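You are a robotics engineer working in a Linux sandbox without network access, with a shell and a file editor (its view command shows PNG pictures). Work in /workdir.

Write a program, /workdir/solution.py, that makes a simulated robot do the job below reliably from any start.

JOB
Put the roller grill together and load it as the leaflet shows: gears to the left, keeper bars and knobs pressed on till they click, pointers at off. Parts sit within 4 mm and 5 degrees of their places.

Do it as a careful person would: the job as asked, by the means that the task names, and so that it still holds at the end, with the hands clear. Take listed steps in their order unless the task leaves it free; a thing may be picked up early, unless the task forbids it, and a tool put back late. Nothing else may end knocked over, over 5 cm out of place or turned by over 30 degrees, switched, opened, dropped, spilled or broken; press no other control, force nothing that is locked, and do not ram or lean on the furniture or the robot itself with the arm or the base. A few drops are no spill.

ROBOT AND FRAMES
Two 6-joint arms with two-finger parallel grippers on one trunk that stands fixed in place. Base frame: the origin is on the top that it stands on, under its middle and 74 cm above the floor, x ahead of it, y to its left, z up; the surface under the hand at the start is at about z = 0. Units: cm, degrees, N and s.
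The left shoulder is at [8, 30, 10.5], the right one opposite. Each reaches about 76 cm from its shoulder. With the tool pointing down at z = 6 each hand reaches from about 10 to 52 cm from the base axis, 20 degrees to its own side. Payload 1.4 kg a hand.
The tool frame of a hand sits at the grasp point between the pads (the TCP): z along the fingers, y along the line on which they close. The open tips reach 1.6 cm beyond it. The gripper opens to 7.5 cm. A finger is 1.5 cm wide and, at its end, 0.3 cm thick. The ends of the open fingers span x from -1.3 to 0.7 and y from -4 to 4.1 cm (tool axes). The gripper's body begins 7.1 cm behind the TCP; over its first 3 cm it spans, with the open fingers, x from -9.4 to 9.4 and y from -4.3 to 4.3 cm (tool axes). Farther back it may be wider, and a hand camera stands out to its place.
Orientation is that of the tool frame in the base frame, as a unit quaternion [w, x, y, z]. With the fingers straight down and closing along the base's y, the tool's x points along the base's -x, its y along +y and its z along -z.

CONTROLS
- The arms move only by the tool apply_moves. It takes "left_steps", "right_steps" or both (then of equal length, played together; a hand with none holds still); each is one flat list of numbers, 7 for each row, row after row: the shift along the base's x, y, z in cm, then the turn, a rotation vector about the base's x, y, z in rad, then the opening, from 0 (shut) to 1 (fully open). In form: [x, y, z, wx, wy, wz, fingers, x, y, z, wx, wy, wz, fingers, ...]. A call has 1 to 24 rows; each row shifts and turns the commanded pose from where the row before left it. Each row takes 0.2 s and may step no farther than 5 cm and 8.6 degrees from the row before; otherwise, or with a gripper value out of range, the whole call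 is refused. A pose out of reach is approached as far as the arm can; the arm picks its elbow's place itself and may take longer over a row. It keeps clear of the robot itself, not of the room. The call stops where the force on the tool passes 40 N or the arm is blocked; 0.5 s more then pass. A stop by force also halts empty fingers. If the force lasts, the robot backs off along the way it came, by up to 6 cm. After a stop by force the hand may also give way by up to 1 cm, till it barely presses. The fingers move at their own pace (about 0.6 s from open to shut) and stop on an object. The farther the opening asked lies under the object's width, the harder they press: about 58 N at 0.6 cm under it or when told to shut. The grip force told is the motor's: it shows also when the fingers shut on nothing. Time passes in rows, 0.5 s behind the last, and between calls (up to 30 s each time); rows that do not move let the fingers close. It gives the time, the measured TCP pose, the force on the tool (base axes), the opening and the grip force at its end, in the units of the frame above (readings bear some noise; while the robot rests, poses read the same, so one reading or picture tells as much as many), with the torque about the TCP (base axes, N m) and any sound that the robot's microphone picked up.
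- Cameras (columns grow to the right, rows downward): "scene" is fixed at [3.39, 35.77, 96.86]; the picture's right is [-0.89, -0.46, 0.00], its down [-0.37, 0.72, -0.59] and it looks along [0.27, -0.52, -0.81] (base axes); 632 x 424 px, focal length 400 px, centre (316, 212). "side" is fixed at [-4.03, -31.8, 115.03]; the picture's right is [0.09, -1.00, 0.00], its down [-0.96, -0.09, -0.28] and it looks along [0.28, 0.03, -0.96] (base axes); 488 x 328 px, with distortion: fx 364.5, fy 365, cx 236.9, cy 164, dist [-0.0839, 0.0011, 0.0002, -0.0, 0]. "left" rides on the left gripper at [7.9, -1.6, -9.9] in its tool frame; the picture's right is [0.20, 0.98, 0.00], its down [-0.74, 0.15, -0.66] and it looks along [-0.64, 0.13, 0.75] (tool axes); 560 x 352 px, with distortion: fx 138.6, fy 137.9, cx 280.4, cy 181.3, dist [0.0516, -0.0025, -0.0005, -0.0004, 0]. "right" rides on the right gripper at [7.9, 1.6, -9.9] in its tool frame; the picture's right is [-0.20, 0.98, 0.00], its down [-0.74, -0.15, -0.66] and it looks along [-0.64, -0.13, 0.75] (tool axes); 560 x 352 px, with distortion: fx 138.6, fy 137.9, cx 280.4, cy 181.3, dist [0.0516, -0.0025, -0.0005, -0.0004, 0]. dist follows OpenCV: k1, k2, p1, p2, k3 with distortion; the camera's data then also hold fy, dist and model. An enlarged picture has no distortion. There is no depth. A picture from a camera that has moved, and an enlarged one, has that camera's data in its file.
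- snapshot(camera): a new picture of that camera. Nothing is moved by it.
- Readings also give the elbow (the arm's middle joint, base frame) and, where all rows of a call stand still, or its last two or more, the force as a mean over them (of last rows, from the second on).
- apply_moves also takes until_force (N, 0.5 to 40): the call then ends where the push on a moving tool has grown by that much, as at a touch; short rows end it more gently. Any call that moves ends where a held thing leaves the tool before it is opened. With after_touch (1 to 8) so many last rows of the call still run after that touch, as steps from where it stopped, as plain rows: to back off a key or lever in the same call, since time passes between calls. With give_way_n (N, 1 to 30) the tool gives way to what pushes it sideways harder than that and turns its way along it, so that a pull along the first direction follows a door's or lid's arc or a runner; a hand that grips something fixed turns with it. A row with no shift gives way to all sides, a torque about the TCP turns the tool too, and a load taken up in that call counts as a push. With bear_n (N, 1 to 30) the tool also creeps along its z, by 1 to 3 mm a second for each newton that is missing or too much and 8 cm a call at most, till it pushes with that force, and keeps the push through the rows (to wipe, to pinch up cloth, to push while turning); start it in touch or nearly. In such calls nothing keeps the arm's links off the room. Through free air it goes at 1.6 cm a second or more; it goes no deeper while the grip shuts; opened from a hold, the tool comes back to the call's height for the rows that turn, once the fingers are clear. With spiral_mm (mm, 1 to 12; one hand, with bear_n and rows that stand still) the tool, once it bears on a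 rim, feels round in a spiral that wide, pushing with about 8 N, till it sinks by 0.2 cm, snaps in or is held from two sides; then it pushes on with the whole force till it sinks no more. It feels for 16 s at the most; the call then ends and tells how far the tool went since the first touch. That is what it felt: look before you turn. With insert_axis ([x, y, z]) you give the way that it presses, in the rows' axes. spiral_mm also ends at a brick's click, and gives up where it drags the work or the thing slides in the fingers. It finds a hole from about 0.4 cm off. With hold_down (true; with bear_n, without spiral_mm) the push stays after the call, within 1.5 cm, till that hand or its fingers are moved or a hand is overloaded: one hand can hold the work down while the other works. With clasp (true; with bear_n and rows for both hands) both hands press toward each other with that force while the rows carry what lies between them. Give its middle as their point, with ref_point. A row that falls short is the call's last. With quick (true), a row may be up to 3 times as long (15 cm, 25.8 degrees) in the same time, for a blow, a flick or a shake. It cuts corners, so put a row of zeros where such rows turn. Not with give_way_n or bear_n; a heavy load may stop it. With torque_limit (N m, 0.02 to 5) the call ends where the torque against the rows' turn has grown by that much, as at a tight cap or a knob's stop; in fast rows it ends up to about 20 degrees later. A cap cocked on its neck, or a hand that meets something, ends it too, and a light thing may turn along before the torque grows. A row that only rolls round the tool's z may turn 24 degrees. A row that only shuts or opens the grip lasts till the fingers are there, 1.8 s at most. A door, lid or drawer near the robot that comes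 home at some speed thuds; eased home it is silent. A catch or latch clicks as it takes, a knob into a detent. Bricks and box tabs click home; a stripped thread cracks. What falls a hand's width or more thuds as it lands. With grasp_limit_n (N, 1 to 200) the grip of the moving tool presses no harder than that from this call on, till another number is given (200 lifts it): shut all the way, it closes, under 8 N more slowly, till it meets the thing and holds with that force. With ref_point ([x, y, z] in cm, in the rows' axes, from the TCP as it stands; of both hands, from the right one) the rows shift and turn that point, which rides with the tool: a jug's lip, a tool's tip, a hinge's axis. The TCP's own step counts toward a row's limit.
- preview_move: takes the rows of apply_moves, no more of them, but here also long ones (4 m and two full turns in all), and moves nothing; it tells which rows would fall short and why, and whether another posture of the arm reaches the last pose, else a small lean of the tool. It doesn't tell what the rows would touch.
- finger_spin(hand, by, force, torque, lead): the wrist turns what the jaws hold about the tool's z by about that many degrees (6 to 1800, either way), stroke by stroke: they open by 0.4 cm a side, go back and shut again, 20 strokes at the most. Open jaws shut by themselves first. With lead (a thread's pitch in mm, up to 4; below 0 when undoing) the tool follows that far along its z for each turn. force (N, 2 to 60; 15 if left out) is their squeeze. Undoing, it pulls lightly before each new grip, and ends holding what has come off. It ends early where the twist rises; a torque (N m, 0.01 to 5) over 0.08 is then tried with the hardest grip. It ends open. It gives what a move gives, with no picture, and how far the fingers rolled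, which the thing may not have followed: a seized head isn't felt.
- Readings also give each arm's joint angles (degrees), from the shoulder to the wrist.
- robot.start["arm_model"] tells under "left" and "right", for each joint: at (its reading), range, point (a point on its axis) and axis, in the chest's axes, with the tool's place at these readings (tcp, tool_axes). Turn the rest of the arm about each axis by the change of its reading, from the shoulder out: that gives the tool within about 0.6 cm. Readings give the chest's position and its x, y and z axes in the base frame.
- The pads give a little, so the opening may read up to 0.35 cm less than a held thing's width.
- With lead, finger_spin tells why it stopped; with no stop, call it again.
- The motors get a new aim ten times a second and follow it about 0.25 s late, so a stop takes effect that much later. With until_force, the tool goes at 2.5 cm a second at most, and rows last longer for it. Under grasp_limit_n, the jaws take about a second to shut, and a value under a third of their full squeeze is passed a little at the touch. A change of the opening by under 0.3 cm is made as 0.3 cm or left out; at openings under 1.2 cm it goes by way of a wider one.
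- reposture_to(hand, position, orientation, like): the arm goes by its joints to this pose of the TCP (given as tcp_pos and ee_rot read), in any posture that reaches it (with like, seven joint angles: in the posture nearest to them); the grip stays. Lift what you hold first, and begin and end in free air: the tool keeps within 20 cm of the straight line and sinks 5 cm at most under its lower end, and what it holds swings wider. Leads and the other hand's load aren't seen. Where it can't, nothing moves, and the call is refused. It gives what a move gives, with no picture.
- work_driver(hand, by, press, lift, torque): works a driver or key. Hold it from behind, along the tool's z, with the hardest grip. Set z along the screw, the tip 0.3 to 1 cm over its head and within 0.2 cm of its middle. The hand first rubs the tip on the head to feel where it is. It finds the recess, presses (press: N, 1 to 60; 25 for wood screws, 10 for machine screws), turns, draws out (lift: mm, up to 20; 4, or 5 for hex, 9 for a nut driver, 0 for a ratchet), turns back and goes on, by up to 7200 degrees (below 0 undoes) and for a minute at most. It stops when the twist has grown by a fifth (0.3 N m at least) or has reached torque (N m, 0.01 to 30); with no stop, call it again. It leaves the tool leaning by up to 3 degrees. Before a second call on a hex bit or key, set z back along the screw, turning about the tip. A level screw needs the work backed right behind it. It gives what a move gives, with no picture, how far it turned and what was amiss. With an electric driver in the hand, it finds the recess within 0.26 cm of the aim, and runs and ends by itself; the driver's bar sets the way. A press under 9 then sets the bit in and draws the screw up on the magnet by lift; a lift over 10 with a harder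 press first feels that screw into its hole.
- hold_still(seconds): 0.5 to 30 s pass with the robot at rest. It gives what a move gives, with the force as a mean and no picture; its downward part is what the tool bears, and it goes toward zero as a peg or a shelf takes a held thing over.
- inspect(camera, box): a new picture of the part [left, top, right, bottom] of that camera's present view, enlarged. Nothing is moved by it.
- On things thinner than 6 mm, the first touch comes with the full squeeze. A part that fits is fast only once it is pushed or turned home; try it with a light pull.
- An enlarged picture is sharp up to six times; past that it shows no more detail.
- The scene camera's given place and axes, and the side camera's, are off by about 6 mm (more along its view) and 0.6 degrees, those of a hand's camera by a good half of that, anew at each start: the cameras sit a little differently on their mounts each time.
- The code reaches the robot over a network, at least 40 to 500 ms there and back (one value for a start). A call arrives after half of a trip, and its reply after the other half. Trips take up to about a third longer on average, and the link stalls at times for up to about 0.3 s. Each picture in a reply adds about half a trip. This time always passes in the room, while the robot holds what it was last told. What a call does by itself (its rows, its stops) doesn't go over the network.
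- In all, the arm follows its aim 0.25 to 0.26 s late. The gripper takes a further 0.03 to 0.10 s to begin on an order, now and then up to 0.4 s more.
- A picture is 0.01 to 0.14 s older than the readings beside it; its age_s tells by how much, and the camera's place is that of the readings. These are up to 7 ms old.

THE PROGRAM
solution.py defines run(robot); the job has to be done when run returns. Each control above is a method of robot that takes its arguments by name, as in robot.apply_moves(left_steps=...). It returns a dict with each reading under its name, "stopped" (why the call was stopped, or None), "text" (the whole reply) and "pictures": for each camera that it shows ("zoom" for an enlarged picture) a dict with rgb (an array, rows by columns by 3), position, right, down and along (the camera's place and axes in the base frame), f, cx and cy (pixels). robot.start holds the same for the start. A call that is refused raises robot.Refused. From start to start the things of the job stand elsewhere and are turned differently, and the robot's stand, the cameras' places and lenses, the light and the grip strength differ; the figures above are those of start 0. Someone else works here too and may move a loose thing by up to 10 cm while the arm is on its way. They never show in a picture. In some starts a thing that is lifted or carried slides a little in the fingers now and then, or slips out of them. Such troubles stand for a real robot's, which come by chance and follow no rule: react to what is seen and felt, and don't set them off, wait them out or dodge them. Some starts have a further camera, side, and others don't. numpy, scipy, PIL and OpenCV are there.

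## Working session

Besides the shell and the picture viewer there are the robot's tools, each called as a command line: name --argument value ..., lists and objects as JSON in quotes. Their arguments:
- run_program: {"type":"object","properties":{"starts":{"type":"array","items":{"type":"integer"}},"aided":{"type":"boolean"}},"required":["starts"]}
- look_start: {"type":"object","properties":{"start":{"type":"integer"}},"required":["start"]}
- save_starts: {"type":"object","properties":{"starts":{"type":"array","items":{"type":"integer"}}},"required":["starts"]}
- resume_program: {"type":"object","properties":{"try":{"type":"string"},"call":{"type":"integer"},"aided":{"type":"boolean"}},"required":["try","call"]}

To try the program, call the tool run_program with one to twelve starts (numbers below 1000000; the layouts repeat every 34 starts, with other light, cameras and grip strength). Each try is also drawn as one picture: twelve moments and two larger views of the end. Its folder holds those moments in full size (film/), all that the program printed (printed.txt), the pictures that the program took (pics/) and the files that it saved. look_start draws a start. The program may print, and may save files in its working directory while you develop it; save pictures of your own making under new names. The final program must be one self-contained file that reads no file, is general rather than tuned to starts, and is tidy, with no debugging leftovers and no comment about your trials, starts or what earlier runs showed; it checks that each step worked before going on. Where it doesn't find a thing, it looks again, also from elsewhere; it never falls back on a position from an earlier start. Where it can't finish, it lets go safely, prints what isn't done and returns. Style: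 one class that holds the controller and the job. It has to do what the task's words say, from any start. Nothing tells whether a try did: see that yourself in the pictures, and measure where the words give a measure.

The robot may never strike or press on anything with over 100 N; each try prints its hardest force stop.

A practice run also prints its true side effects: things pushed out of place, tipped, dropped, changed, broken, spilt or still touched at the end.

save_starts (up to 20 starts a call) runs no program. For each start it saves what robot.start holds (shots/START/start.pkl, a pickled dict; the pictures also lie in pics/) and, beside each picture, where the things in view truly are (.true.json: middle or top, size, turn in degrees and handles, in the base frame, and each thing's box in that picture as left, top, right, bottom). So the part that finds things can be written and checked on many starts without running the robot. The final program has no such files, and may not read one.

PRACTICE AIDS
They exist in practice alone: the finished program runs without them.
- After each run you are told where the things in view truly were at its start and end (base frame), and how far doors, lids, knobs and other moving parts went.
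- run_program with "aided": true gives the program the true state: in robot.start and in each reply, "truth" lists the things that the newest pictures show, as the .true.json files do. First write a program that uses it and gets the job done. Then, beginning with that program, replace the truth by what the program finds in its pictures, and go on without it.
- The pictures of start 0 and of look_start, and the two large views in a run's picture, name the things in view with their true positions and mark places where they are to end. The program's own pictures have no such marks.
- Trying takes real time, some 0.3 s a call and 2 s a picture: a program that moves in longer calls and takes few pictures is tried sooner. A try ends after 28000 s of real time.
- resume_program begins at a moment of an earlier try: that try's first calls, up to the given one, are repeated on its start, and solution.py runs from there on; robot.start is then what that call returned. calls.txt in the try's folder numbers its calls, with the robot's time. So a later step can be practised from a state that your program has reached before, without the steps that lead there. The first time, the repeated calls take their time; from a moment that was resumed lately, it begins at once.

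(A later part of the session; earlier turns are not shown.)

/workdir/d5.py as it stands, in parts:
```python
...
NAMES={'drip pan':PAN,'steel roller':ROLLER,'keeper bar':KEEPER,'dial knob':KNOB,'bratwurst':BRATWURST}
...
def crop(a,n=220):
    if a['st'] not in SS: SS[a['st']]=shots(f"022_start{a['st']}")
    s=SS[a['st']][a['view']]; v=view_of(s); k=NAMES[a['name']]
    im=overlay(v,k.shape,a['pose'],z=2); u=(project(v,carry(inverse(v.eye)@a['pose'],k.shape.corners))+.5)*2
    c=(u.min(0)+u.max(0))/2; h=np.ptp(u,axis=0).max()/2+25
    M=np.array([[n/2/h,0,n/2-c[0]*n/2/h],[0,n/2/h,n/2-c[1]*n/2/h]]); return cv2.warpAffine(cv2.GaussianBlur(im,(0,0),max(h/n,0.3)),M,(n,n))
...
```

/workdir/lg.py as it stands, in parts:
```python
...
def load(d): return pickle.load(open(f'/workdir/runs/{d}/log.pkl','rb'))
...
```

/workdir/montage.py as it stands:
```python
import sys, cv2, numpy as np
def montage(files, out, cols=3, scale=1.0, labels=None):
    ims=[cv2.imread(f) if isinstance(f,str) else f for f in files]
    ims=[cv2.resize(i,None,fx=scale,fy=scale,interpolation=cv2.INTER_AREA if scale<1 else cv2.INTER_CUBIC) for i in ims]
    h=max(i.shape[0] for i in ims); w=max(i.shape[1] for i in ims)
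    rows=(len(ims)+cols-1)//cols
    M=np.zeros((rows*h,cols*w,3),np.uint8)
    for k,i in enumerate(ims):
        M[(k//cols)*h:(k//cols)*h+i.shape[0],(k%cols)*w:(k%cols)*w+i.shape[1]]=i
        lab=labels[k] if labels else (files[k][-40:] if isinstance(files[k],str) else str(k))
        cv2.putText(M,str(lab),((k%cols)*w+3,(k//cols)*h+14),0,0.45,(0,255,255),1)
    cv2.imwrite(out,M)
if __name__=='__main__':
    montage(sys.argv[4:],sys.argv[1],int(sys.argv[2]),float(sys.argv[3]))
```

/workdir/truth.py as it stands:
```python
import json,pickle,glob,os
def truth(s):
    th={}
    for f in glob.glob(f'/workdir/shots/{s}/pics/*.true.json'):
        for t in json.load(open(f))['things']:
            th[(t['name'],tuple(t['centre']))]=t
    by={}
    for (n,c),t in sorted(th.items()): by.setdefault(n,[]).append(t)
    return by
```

View /workdir/m.png

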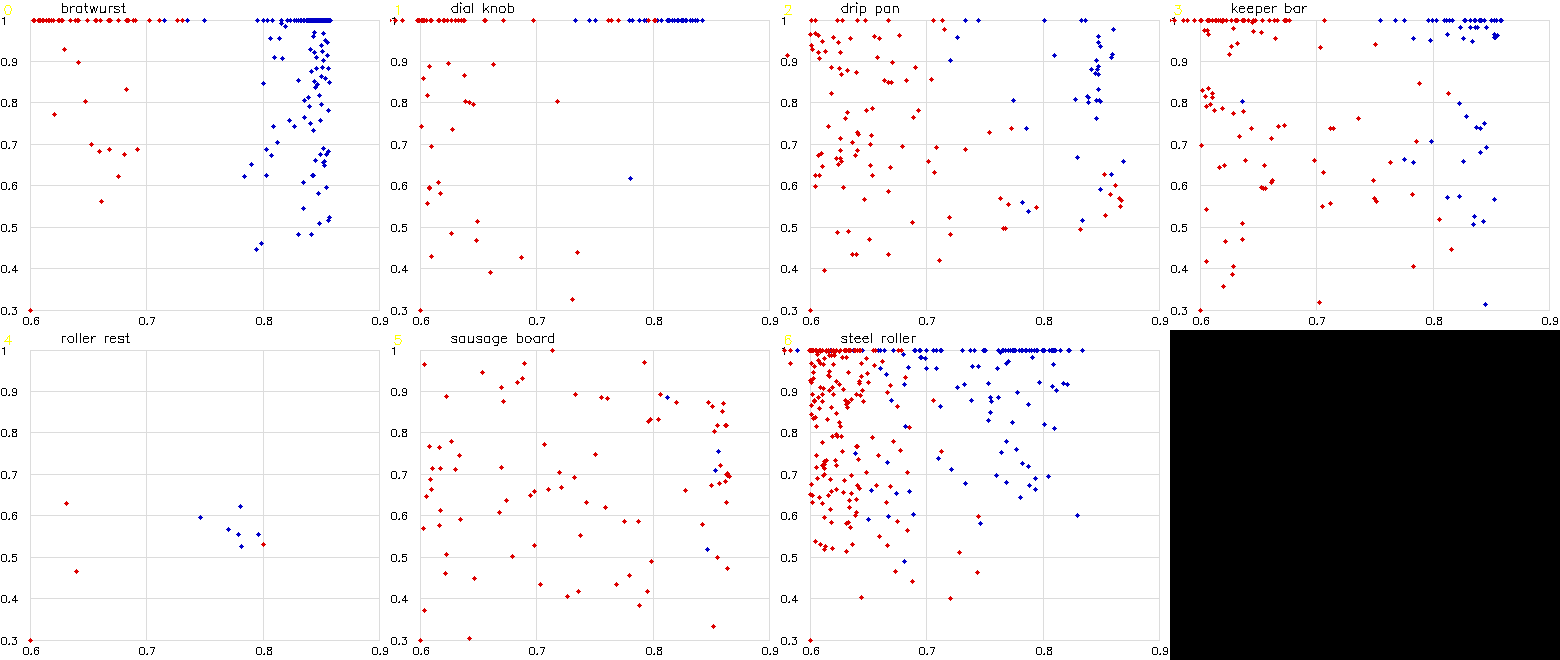

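```bash
cd /workdir && cat d5.py; sleep 45; pgrep -af d7.py; ls -la ver_*.pkl | awk '{print $8,$9}' | tr '\n' ' '; python - <<'E'
exec(open('/workdir/load.py').read())
from truth import truth
for s in range(34):
    t=truth(s); print(s,[(k[:4],np.round(v[0]['centre'],0).tolist(),round(v[0]['yaw']),v[0].get('size')) for k,v in t.items() if k in('roller rest','sausage board')])
E
```

```text
exec(open('/workdir/load.py').read())
NAMES={'drip pan':PAN,'steel roller':ROLLER,'keeper bar':KEEPER,'dial knob':KNOB,'bratwurst':BRATWURST}
A=sum([pickle.load(open(f,'rb')) for f in sorted(glob.glob('ver_*.pkl'))],[]); SS={}
def crop(a,n=220):
    if a['st'] not in SS: SS[a['st']]=shots(f"022_start{a['st']}")
    s=SS[a['st']][a['view']]; v=view_of(s); k=NAMES[a['name']]
    im=overlay(v,k.shape,a['pose'],z=2); u=(project(v,carry(inverse(v.eye)@a['pose'],k.shape.corners))+.5)*2
    c=(u.min(0)+u.max(0))/2; h=np.ptp(u,axis=0).max()/2+25
    M=np.array([[n/2/h,0,n/2-c[0]*n/2/h],[0,n/2/h,n/2-c[1]*n/2/h]]); return cv2.warpAffine(cv2.GaussianBlur(im,(0,0),max(h/n,0.3)),M,(n,n))
if __name__=='__main__':
    ims=[];labs=[]
    for name,true in (('drip pan',0),('keeper bar',0),('steel roller',0),('steel roller',1)):
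        B=sorted([a for a in A if a['name']==name and a['share']>0.75 and a['true']==true],key=lambda a:a['score']*(1 if true else -1))[:7]
        ims+=[crop(a) for a in B]; labs+=[f"{a['st']}/{a['view']} {a['score']:.2f} {'T' if true else 'F'}" for a in B]
    montage(ims,'/workdir/m.png',7,1,labs)
04:39 ver_102.pkl 04:41 ver_104.pkl 04:44 ver_106.pkl 04:47 ver_109.pkl 04:48 ver_110.pkl 04:50 ver_112.pkl 04:39 ver_114.pkl 04:41 ver_116.pkl 04:44 ver_119.pkl 04:47 ver_123.pkl 04:48 ver_128.pkl 04:50 ver_131.pkl 0 [('roll', [24.0, 11.0, 1.0], -78, [15.0, 24.0, 2.7])]
1 [('roll', [36.0, 33.0, 1.0], -88, [15.0, 24.0, 2.7])]
2 [('roll', [35.0, 34.0, 1.0], -89, [15.0, 24.0, 2.7])]
3 [('roll', [36.0, 14.0, 1.0], -81, [15.0, 24.0, 2.7])]
4 [('roll', [36.0, 28.0, 1.0], -74, [15.0, 24.0, 2.7])]
5 [('roll', [34.0, 22.0, 1.0], -73, [15.0, 24.0, 2.7])]
6 [('roll', [28.0, 19.0, 1.0], -93, [15.0, 24.0, 2.7])]
7 [('saus', [46.0, -32.0, 1.0], -3, [12.0, 18.0, 2.1])]
8 [('roll', [29.0, 20.0, 1.0], -94, [15.0, 24.0, 2.7])]
9 [('roll', [33.0, 26.0, 1.0], -94, [15.0, 24.0, 2.7])]
10 [('roll', [37.0, 32.0, 1.0], -94, [15.0, 24.0, 2.7])]
11 [('roll', [32.0, 50.0, 1.0], -90, [15.0, 24.0, 2.7])]
12 [('roll', [32.0, 26.0, 1.0], -104, [15.0, 24.0, 2.7])]
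13 [('roll', [31.0, 24.0, 1.0], -91, [15.0, 24.0, 2.7])]
14 [('roll', [36.0, 53.0, 1.0], -94, [15.0, 24.0, 2.7])]
15 [('roll', [29.0, 13.0, 1.0], -89, [15.0, 24.0, 2.7])]
16 [('roll', [35.0, 31.0, 1.0], -84, [15.0, 24.0, 2.7])]
17 [('roll', [37.0, 34.0, 1.0], -86, [15.0, 24.0, 2.7])]
18 [('saus', [54.0, -20.0, 1.0], 3, [12.0, 18.0, 2.1])]
19 [('roll', [31.0, 22.0, 1.0], -78, [15.0, 24.0, 2.7])]
20 [('roll', [34.0, 13.0, 1.0], -79, [15.0, 24.0, 2.7])]
21 [('roll', [37.0, 23.0, 1.0], -91, [15.0, 24.0, 2.7])]
22 [('roll', [28.0, 22.0, 1.0], -78, [15.0, 24.0, 2.7])]
23 [('roll', [36.0, 24.0, 1.0], -92, [15.0, 24.0, 2.7])]
24 [('roll', [36.0, 20.0, 1.0], -90, [15.0, 24.0, 2.7])]
25 [('roll', [34.0, 10.0, 1.0], -85, [15.0, 24.0, 2.7])]
26 [('roll', [34.0, 23.0, 1.0], -96, [15.0, 24.0, 2.7])]
27 [('roll', [36.0, 25.0, 1.0], -90, [15.0, 24.0, 2.7])]
28 [('roll', [34.0, 37.0, 1.0], -87, [15.0, 24.0, 2.7])]
29 [('roll', [32.0, 24.0, 1.0], -85, [15.0, 24.0, 2.7])]
30 [('roll', [31.0, 18.0, 1.0], -89, [15.0, 24.0, 2.7])]
31 [('roll', [27.0, 50.0, 1.0], -80, [15.0, 24.0, 2.7])]
32 [('roll', [34.0, 11.0, 1.0], -81, [15.0, 24.0, 2.7])]
33 [('roll', [35.0, 24.0, 1.0], -80, [15.0, 24.0, 2.7])]
```

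```bash
cd /workdir && cat > d8.py <<'E'
exec(open('/workdir/d5.py').read().split("if __name__")[0]); NAMES.update({'roller rest':REST,'sausage board':BOARD})
ims=[];labs=[]
for st in sorted({a['st'] for a in A}):
    for name in('sausage board','roller rest'):
        B=sorted([a for a in A if a['name']==name and a['st']==st],key=lambda a:-a['score'])
        print(st,name[:4],[(round(a['score'],2),round(a['share'],2),int(a['pose'][0,3]),int(a['pose'][1,3])) for a in B[:5]])
        if B: ims.append(crop(B[0],250)); labs.append(f"{st} {B[0]['score']:.2f} {B[0]['share']:.2f}")
montage(ims,'/workdir/m.png',6,1,labs)
E
python d8.py | sed 's/np.float64//g'
```

```text
102 saus [((0.86), (0.47), 60, -56), ((0.85), (0.33), 59, -52), ((0.85), (0.67), 36, -47), ((0.79), (0.59), 57, -5), ((0.76), (0.88), 59, -52)]
102 roll []
104 saus [((0.86), (0.68), 51, -32), ((0.86), (0.82), 51, -32), ((0.8), (0.83), 51, -32), ((0.65), (0.45), 51, -36), ((0.62), (0.46), 60, -7)]
104 roll []
106 saus [((0.86), (0.7), 53, -37), ((0.86), (0.63), 53, -37), ((0.8), (0.83), 53, -37), ((0.79), (0.42), 35, 29), ((0.76), (0.62), 62, 14)]
106 roll [((0.8), (0.55), 35, 27)]
109 saus [((0.86), (0.76), 45, -33), ((0.85), (0.71), 45, -32), ((0.85), (0.52), 45, -33), ((0.81), (0.89), 45, -33), ((0.8), (0.49), 58, -11)]
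109 roll []
110 saus [((0.86), (0.7), 53, -41), ((0.84), (0.58), 53, -41), ((0.8), (0.83), 53, -41), ((0.78), (0.46), 53, -41), ((0.77), (0.43), 23, 20)]
110 roll []
112 saus [((0.86), (0.79), 54, -29), ((0.85), (0.83), 54, -29), ((0.84), (0.81), 54, -29), ((0.78), (0.44), 62, 19), ((0.73), (0.5), 54, -29)]
112 roll [((0.67), (0.7), 36, 32), ((0.67), (0.84), 37, 31)]
114 saus [((0.86), (0.7), 56, -35), ((0.86), (0.72), 56, -35), ((0.86), (0.5), 28, -34), ((0.82), (0.87), 56, -35), ((0.74), (0.55), 28, 27)]
114 roll []
116 saus [((0.86), (0.87), 52, -10), ((0.85), (0.86), 52, -10), ((0.83), (0.66), 51, -10), ((0.76), (0.89), 52, -10), ((0.75), (0.75), 62, 6)]
116 roll []
119 saus [((0.87), (0.69), 54, -29), ((0.86), (0.82), 54, -29), ((0.85), (0.87), 53, -29), ((0.79), (0.38), 54, -29), ((0.62), (0.71), 56, -32)]
119 roll [((0.78), (0.53), 35, 34), ((0.78), (0.56), 35, 33), ((0.77), (0.57), 35, 33)]
123 saus [((0.86), (0.82), 51, -41), ((0.86), (0.68), 50, -41), ((0.81), (0.89), 50, -41), ((0.72), (0.7), 59, 8), ((0.63), (0.78), 50, -45)]
123 roll [((0.8), (0.53), 32, 22), ((0.78), (0.62), 35, 23), ((0.75), (0.6), 35, 23), ((0.64), (0.46), 30, 18), ((0.63), (0.63), 62, 7)]
128 saus [((0.86), (0.85), 53, -43), ((0.85), (0.8), 54, -43), ((0.79), (0.97), 53, -43), ((0.78), (0.59), 63, -22), ((0.7), (0.44), 34, 21)]
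128 roll []
131 saus [((0.87), (0.81), 54, -35), ((0.86), (0.81), 54, -35), ((0.85), (0.48), 55, 13), ((0.82), (0.87), 55, -35), ((0.78), (0.79), 36, 25)]
131 roll [((0.73), (0.84), 31, 24)]
```

View /workdir/m.png

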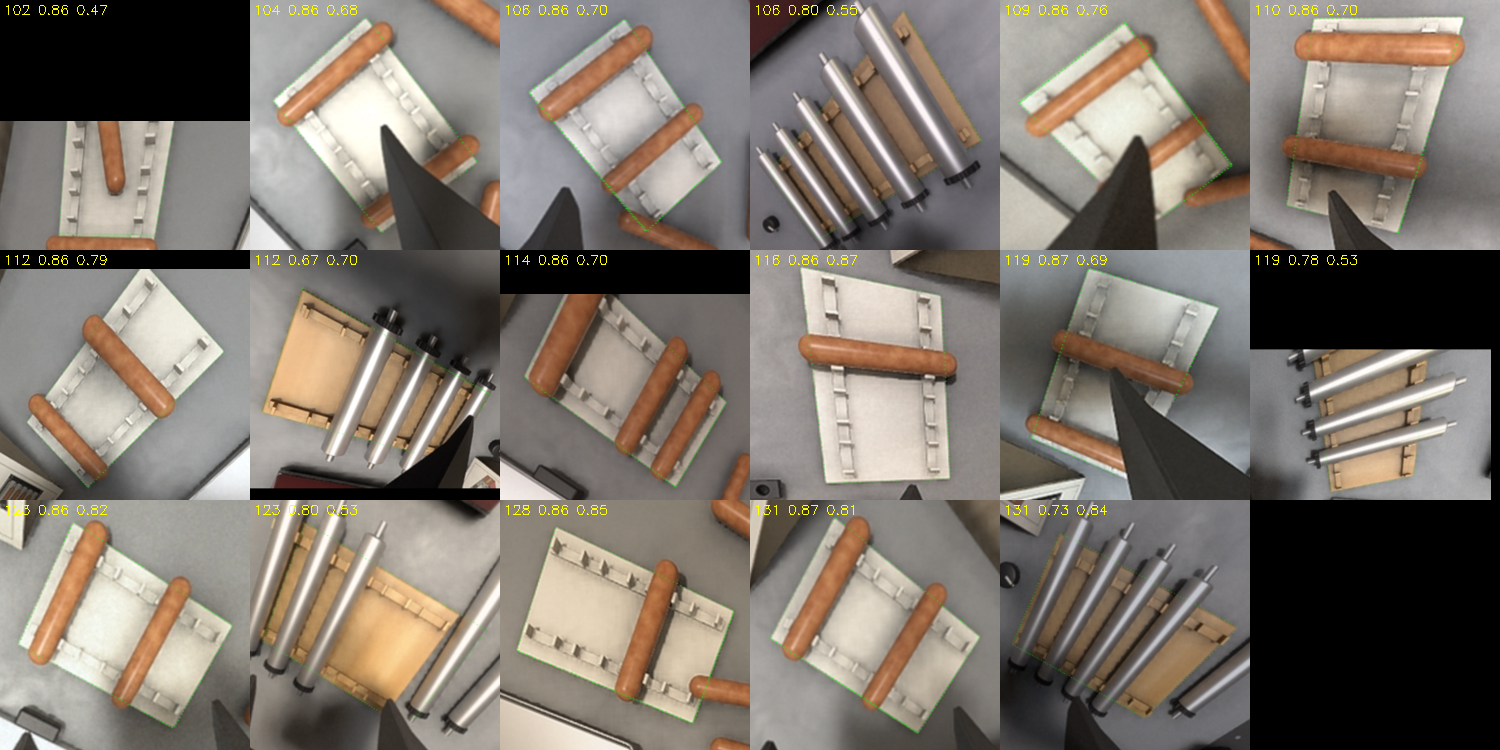

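```bash
cd /workdir && ls runs | tail -22 | tr '\n' ' '; echo; grep -n "PICK\|MOUNT\|TEXT\|STOP" runs/021_start1/log.txt | cut -c1-110 | tail -32; awk '/PICK keeper/{n++} n==1' runs/021_start1/log.txt | sed 's/  */ /g' | cut -c1-130 | head -60
```

```text
015_start9 016_start9 017_start13 018_start5 018_start9 019_start1 019_start13 020_start3 021_start1 021_start13 022_start102 022_start104 022_start106 022_start109 022_start110 022_start112 022_start114 022_start116 022_start119 022_start123 022_start128 022_start131 
60:[85 6s] PICK roller left 2.0 [22.57 37.99  1.4 ] 
68:[97 6s] MOUNT
91:[126 9s] PICK roller left 0.7 [36.38 32.36  2.7 ] 
99:[135 9s] MOUNT
122:[164 11s] PICK roller left 0.6 [31.57 32.24  2.7 ] 
130:[173 12s] MOUNT
153:[199 13s] PICK roller left 0.5 [41.18 32.48  2.7 ] 
161:[210 14s] MOUNT
184:[239 15s] PICK roller left 0.6 [45.98 32.6   2.7 ] 
192:[249 16s] MOUNT
215:[271 18s] PICK keeper bar right 4.7 [ 32.86 -40.09   0.7 ] relay
222:[281 18s] STOP stopped in row 8 (right hand): the held thing left the tool; the commanded pose is now the 
227:[288 18s] PICK keeper bar right 1.4 [ 31.69 -44.58   0.7 ] 
235:[297 19s] MOUNT
254:[320 20s] TEXT heard: snap
258:[323 20s] STOP stopped in row 5 (right hand): the arm was blocked; the commanded pose is now the measured 
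265:[328 20s] PICK keeper bar right 0.6 [ 17.   -17.98   0.53] 
269:[333 21s] PICK keeper bar right 0.2 [ 32.56 -40.19   0.7 ] 
277:[348 21s] MOUNT
295:[364 21s] TEXT heard: snap
300:[368 21s] STOP stopped in row 4 (right hand): the force on the tool passed its limit at 41 N (the readings
307:[373 22s] PICK knob left 1.0 [56.31 34.42  1.  ] 
315:[388 22s] MOUNT
334:[408 22s] TEXT heard: snap
344:[416 24s] PICK knob left 6.5 [64.02 35.09  1.  ] relay
355:[437 26s] PICK knob left 0.3 [14.65 10.59  1.24] 
363:[449 27s] MOUNT
382:[470 28s] TEXT heard: snap
392:[478 30s] PICK bratwurst right 2.3 [ 52.98 -27.33   2.1 ] 
400:[493 31s] MOUNT
401:[494 32s] TEXT right hand out of reach, approached as far as the arm can: row 14 (row 14: joint 4 at its e
402:[495 32s] TEXT right hand out of reach, approached as far as the arm can: row 1 (row 1: joint 4 at its end
[271 18s] PICK keeper bar right 4.7 [ 32.86 -40.09 0.7 ] relay
[275 18s] v59 keeper bar 0.85 sh1.00 d [ 0.02 -0.3 -0.08 -1.62 -1.03 0.28] err [ 0.02 -0.3 -0.08 -1.62 -1.03 0.28]
[276 18s] steer 1 calls miss 0.13/0.4 [-0.1 -0.08 -0.06 0.08 0.08 -0.1 ] F [-0.4 -0.9 1.5]
[277 18s] v60 keeper bar 0.77 sh0.83 d [ 0.13 0.04 0.01 -0.34 -1.88 -0.19] err [ 0.16 -0.26 -0.06 -1.95 -2.91 0.11]
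[278 18s] steer 1 calls miss 0.02/0.25 [-0. -0. -0.04 0.07 0.17 0.09] F [-0.3 -0.5 1.3]
[279 18s] steer 1 calls miss 0.04/0.15 [ 0. -0.03 0. 0.13 -0.05 0.08] F [0.4 0.2 1.2]
[280 18s] fingers 0 -> 1.52 53.8
[281 18s] STOP stopped in row 8 (right hand): the held thing left the tool; the commanded pose is now the measured one
[282 18s] v61 keeper bar 0.73 sh0.45 d [-0.11 -0.11 -0.67 9.99 -0.99 0.06] err [-0.04 -0.26 2.38 7.75 -3.84 1.36]
[284 18s] v62 keeper bar 0.27 sh0.46 d [-0.15 0.19 -0.15 1.15 0.08 -1.29] err [-20.73 -17.01 7.66 1.63 0.07 -56.19]
[285 18s] steer 1 calls miss 0.25/0.3 [ 0.08 -0.2 0.24 0.8 0.02 0.19] F [ 0.3 -0.9 1.1]
[287 18s] fingers 3.3 -> 3.29 0.0
```

```bash
cd /workdir && sed -n '235,264p;315,343p' runs/021_start1/log.txt | sed 's/  */ /g; s/ err .*//' | cut -c1-120; sed -n '30,59p' runs/021_start1/log.txt | sed 's/  */ /g; s/ err .*//' | cut -c1-110
```

```text
[297 19s] MOUNT
[300 19s] v66 keeper bar 0.74 sh0.52 d [ 0. -0.01 -0.04 -0.42 -0.29 -0.13]
[300 19s] v66 grill 0.81 sh0.38 d [-0.01 -0.24 -0.06 -0.18 0.22 0.08]
[300 19s] seat rel True [ 0.2 0.1 5.65 2.15 4.4 -0.17]
[302 19s] steer 2 calls miss 0.19/0.25 [ 0.15 0.01 -0.25 -0.59 -0.54 -0.03] F [-2.2 -4.6 -3.2]
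[303 19s] v67 keeper bar 0.71 sh0.52 d [0. 0.01 0. 0.12 0.26 0.01]
[303 19s] v67 grill 0.78 sh0.34 d [-0.03 0.03 -0.02 -0.14 0.33 0.13]
[303 19s] seat rel True [ 0.15 0.01 1.96 -0.51 -0.39 -0.15]
[308 19s] steer 5 calls miss 0.09/0.1 [-0.08 -0.01 0.04 0.01 0.47 0.03] F [-0.1 -1.4 0.3]
[309 19s] v68 keeper bar 0.67 sh0.53 d [ 0.1 0.07 -0.2 -0.17 -1.42 -0.24]
[309 19s] v68 grill 0.77 sh0.29 d [ 0.05 -0.01 0.16 -0.02 0.43 -0.18]
[309 19s] seat rel True [-0.06 0.07 0.9 -0.28 -1.05 -0.03]
[313 19s] steer 4 calls miss 0.23/0.08 [-0.23 -0.02 0. -0.17 -0.29 0.02] F [-1. -0.4 -0.6]
[315 19s] steer 2 calls miss 0.19/0.12 [ 0.19 0.02 -0.02 -0.21 -0.24 -0.07] F [2.1 2.7 1.2]
[317 19s] steer 2 calls miss 0.29/0.12 [ 0.13 0.13 -0.53 -0.77 -0.83 -0.03] F [-1.5 -2.3 5.3]
[318 20s] v69 keeper bar 0.68 sh0.40 d [-0.03 -0.11 0.15 -0.88 0.19 -0.23]
[318 20s] v69 grill 0.76 sh0.29 d [ 0.04 -0.03 -0.15 -0.36 0.37 -0.12]
[318 20s] seat rel True [ 0.06 -0.03 -0.06 -1.31 -0.57 -0.15]
[319 20s] bear 8 True z 11.95 F [-0.2 -0.5 9.6]
[320 20s] TEXT heard: snap
[320 20s] bear 14 True z 11.73 F [-1.5 -0.4 16.2]
[321 20s] bear 20 True z 11.41 F [-0.2 0.5 23.3]
[322 20s] bear 26 True z 10.88 F [ 0. 0.9 29.4]
[323 20s] STOP stopped in row 5 (right hand): the arm was blocked; the commanded pose is now the measured one
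[323 20s] bear 32 False z 12.09 F [0.5 1.6 5. ]
[324 20s] bear 0 True z 12.1 F [0.3 1.4 4. ]
[325 20s] v70 keeper bar 0.66 sh0.52 d [-0.31 -0.2 0.79 1.79 1.15 0.58]
[325 20s] v70 grill 0.73 sh0.29 d [-0.04 -0.01 -0.07 -0.23 0.36 0.16]
[325 20s] seat rel True [-0.23 -0.18 0.62 0.53 0.46 0.43]
[326 20s] fingers 2.6 -> 2.59 0.1
[388 22s] MOUNT
[390 22s] v83 knob 0.79 sh0.70 d [-0.04 0.12 -0.08 -1.09 -0.17 -0.06]
[390 22s] v83 grill 0.80 sh0.17 d [-0.13 0.07 -0.02 -0.19 -0.09 -0.72]
[390 22s] seat rel True [-0.31 0.22 6.02 0.66 1.22 0.34]
[393 22s] steer 3 calls miss 0.10/0.25 [-0.05 -0. -0. -0.08 -0.41 -0.47] F [-0.4 0.1 0.7]
[394 22s] v84 knob 0.78 sh0.69 d [-0. -0.01 0. 0.18 0.03 0.02]
[394 22s] v84 grill 0.79 sh0.17 d [-0.07 0.12 -0.06 -0.09 -0.08 0.34]
[394 22s] seat rel True [ 0.05 -0.06 2.43 0.01 -0.39 -0.79]
[399 22s] steer 5 calls miss 0.10/0.1 [ 0.07 0.03 0. 0.36 0.08 -0.35] F [ 0.6 -0.5 1.5]
[400 22s] v85 knob 0.78 sh0.69 d [-0. -0.01 -0. 0.07 -0.03 0.02]
[400 22s] v85 grill 0.80 sh0.15 d [ 0.15 -0.11 -0.03 -0.17 -0.16 -0.2 ]
[400 22s] seat rel True [-0.08 0.08 1.39 0.5 0.13 -0.13]
[401 22s] steer 1 calls miss 0.07/0.08 [ 0. -0.04 -0.04 0.16 -0.13 -0.27] F [ 0.3 -0.4 0.4]
[403 22s] steer 2 calls miss 0.13/0.12 [-0.01 -0.01 0.3 -0.43 0.19 -0.15] F [-0.5 0.6 1.9]
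[405 22s] steer 2 calls miss 0.24/0.12 [-0.04 0.23 -0.01 0.36 0.26 -0.01] F [-0.6 0.2 8.4]
[406 22s] v86 knob 0.80 sh0.54 d [ 0. 0.02 -0. -0.4 -0.09 -0.01]
[406 22s] v86 grill 0.77 sh0.13 d [ 0.03 0.02 -0.07 -0.13 -0.19 -0.04]
[406 22s] seat rel True [-0.07 0.23 0.03 -0.08 0.2 0.03]
[407 22s] bear 8 True z 11.73 F [ 0.8 -2.4 9.8]
[408 22s] TEXT heard: snap
[408 22s] bear 14 True z 11.6 F [ 1.2 -1.1 16.4]
[409 22s] bear 20 True z 11.29 F [-0.2 -2.3 22.1]
[410 23s] bear 26 True z 10.89 F [ 0.4 -2.8 29.1]
[411 23s] bear 32 True z 10.77 F [-0.5 -2.2 34. ]
[412 23s] bear 0 True z 11.76 F [-2.3 -2.2 2.7]
[413 23s] v87 knob 0.80 sh0.54 d [-0.02 -0. 0.02 -0.85 -0.15 -0.06]
[413 23s] v87 grill 0.78 sh0.12 d [-0.34 0.17 -0.07 -0.16 -0.03 0.22]
[413 23s] seat rel True [-0.14 0.29 -0.1 -1.45 0.25 -3.68]
[414 23s] fingers 4.140000000000001 -> 4.11 0.1
[49 3s] MOUNT
[51 4s] v20 drip pan 0.81 sh0.76 d [-0.16 -0. -0.12 -0.13 -0.68 0.21]
[51 4s] v20 grill 0.77 sh0.28 d [ 0.12 -0.13 -0.2 -0.22 -0.1 0.14]
[51 4s] seat rel True [-0.64 -0.27 13.6 -0.57 0.63 0.34]
[53 4s] steer 2 calls miss 0.16/0.25 [ 0.04 -0.03 -0.37 -0.15 -0.42 -0.03] F [ 1.5 3.2 -0.6]
[54 4s] v21 drip pan 0.79 sh0.75 d [ 0.16 -0.06 0.15 -0.2 -0.62 -0.09]
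[54 4s] v21 grill 0.79 sh0.19 d [ 0.19 0.18 0. 0.09 0.14 -0.04]
[54 4s] seat rel True [-0.02 -0.24 9.71 -0.66 -1.28 -0.07]
[55 4s] steer 1 calls miss 0.06/0.1 [ 0.05 -0.04 -0.03 0.01 -0.04 0.02] F [1.2 2.9 0. ]
[56 4s] v22 drip pan 0.76 sh0.75 d [ 0.02 -0.01 -0.02 -0.39 0.8 0.27]
[56 4s] v22 grill 0.78 sh0.16 d [ 0.1 -0.01 -0.04 0.03 0.02 -0.14]
[56 4s] seat rel True [-0.03 -0.03 9.08 -0.31 0.88 0.44]
[57 4s] steer 1 calls miss 0.07/0.08 [ 0.02 0.03 -0.04 -0.14 0.9 -0.18] F [ 0.6 0.3 -1.1]
[59 4s] steer 2 calls miss 0.07/0.12 [ 0.04 0.01 0.04 -0.74 -0.57 0.12] F [ 1.6 1.9 -0.1]
[61 4s] steer 2 calls miss 0.15/0.12 [ 0.12 -0.05 -0.18 -0.06 -0.66 -0.03] F [ 0.2 0.9 -1. ]
[63 4s] steer 2 calls miss 0.11/0.12 [-0.05 -0.08 -0. -0.45 -0.82 -0.11] F [ 0.6 -0.2 -0.7]
[65 4s] steer 2 calls miss 0.07/0.12 [-0.06 -0.01 -0.08 -0.29 0.53 0.02] F [ 1.7 2.4 -0.6]
[66 4s] steer 1 calls miss 0.06/0.12 [ 0.03 -0.01 -0.08 -0.62 -0.52 0.11] F [-0.3 -0.3 -1. ]
[67 4s] steer 1 calls miss 0.09/0.12 [ 0. -0.04 0.02 -0.85 -1.29 0. ] F [-0.4 -0.8 0.7]
[69 4s] steer 2 calls miss 0.09/0.12 [ 0.02 -0.08 0.06 0.22 -0.02 0.17] F [ 1.2 2.1 -0.5]
[71 4s] steer 2 calls miss 0.16/0.12 [-0.12 0.08 0.13 0.38 -0.41 0.05] F [-0.2 0.1 1.3]
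[73 4s] steer 2 calls miss 0.41/0.12 [-0.33 0.2 0.24 0.59 -0.61 -0.27] F [-1.2 -1.4 3.1]
[75 4s] steer 2 calls miss 0.54/0.12 [ 0.1 0.49 0.44 1.81 -0.36 -0.05] F [-3. -0.3 6. ]
[77 4s] steer 2 calls miss 0.53/0.12 [ 0.1 0.49 0.35 1.63 -1.26 -0.15] F [-3.4 0.3 6.9]
[79 4s] steer 2 calls miss 0.62/0.12 [ 0.1 0.58 0.34 2.1 -1.02 0.32] F [-2. -0.8 7.1]
[81 4s] steer 2 calls miss 0.64/0.12 [ 0.13 0.57 0.58 2.06 -1.55 0.02] F [-2.8 -0.7 10.1]
[82 4s] v23 drip pan 0.72 sh0.50 d [-0.01 0.21 -0.07 0.87 3.34 -0.73]
[82 4s] v23 grill 0.79 sh0.13 d [-0.14 -0.39 -0.17 -0.3 0.31 0.02]
[82 4s] seat rel True [ 0.25 1.15 0.66 3.27 1.52 -0.65]
[83 4s] fingers 3.5300000000000002 -> 3.55 0.4
```

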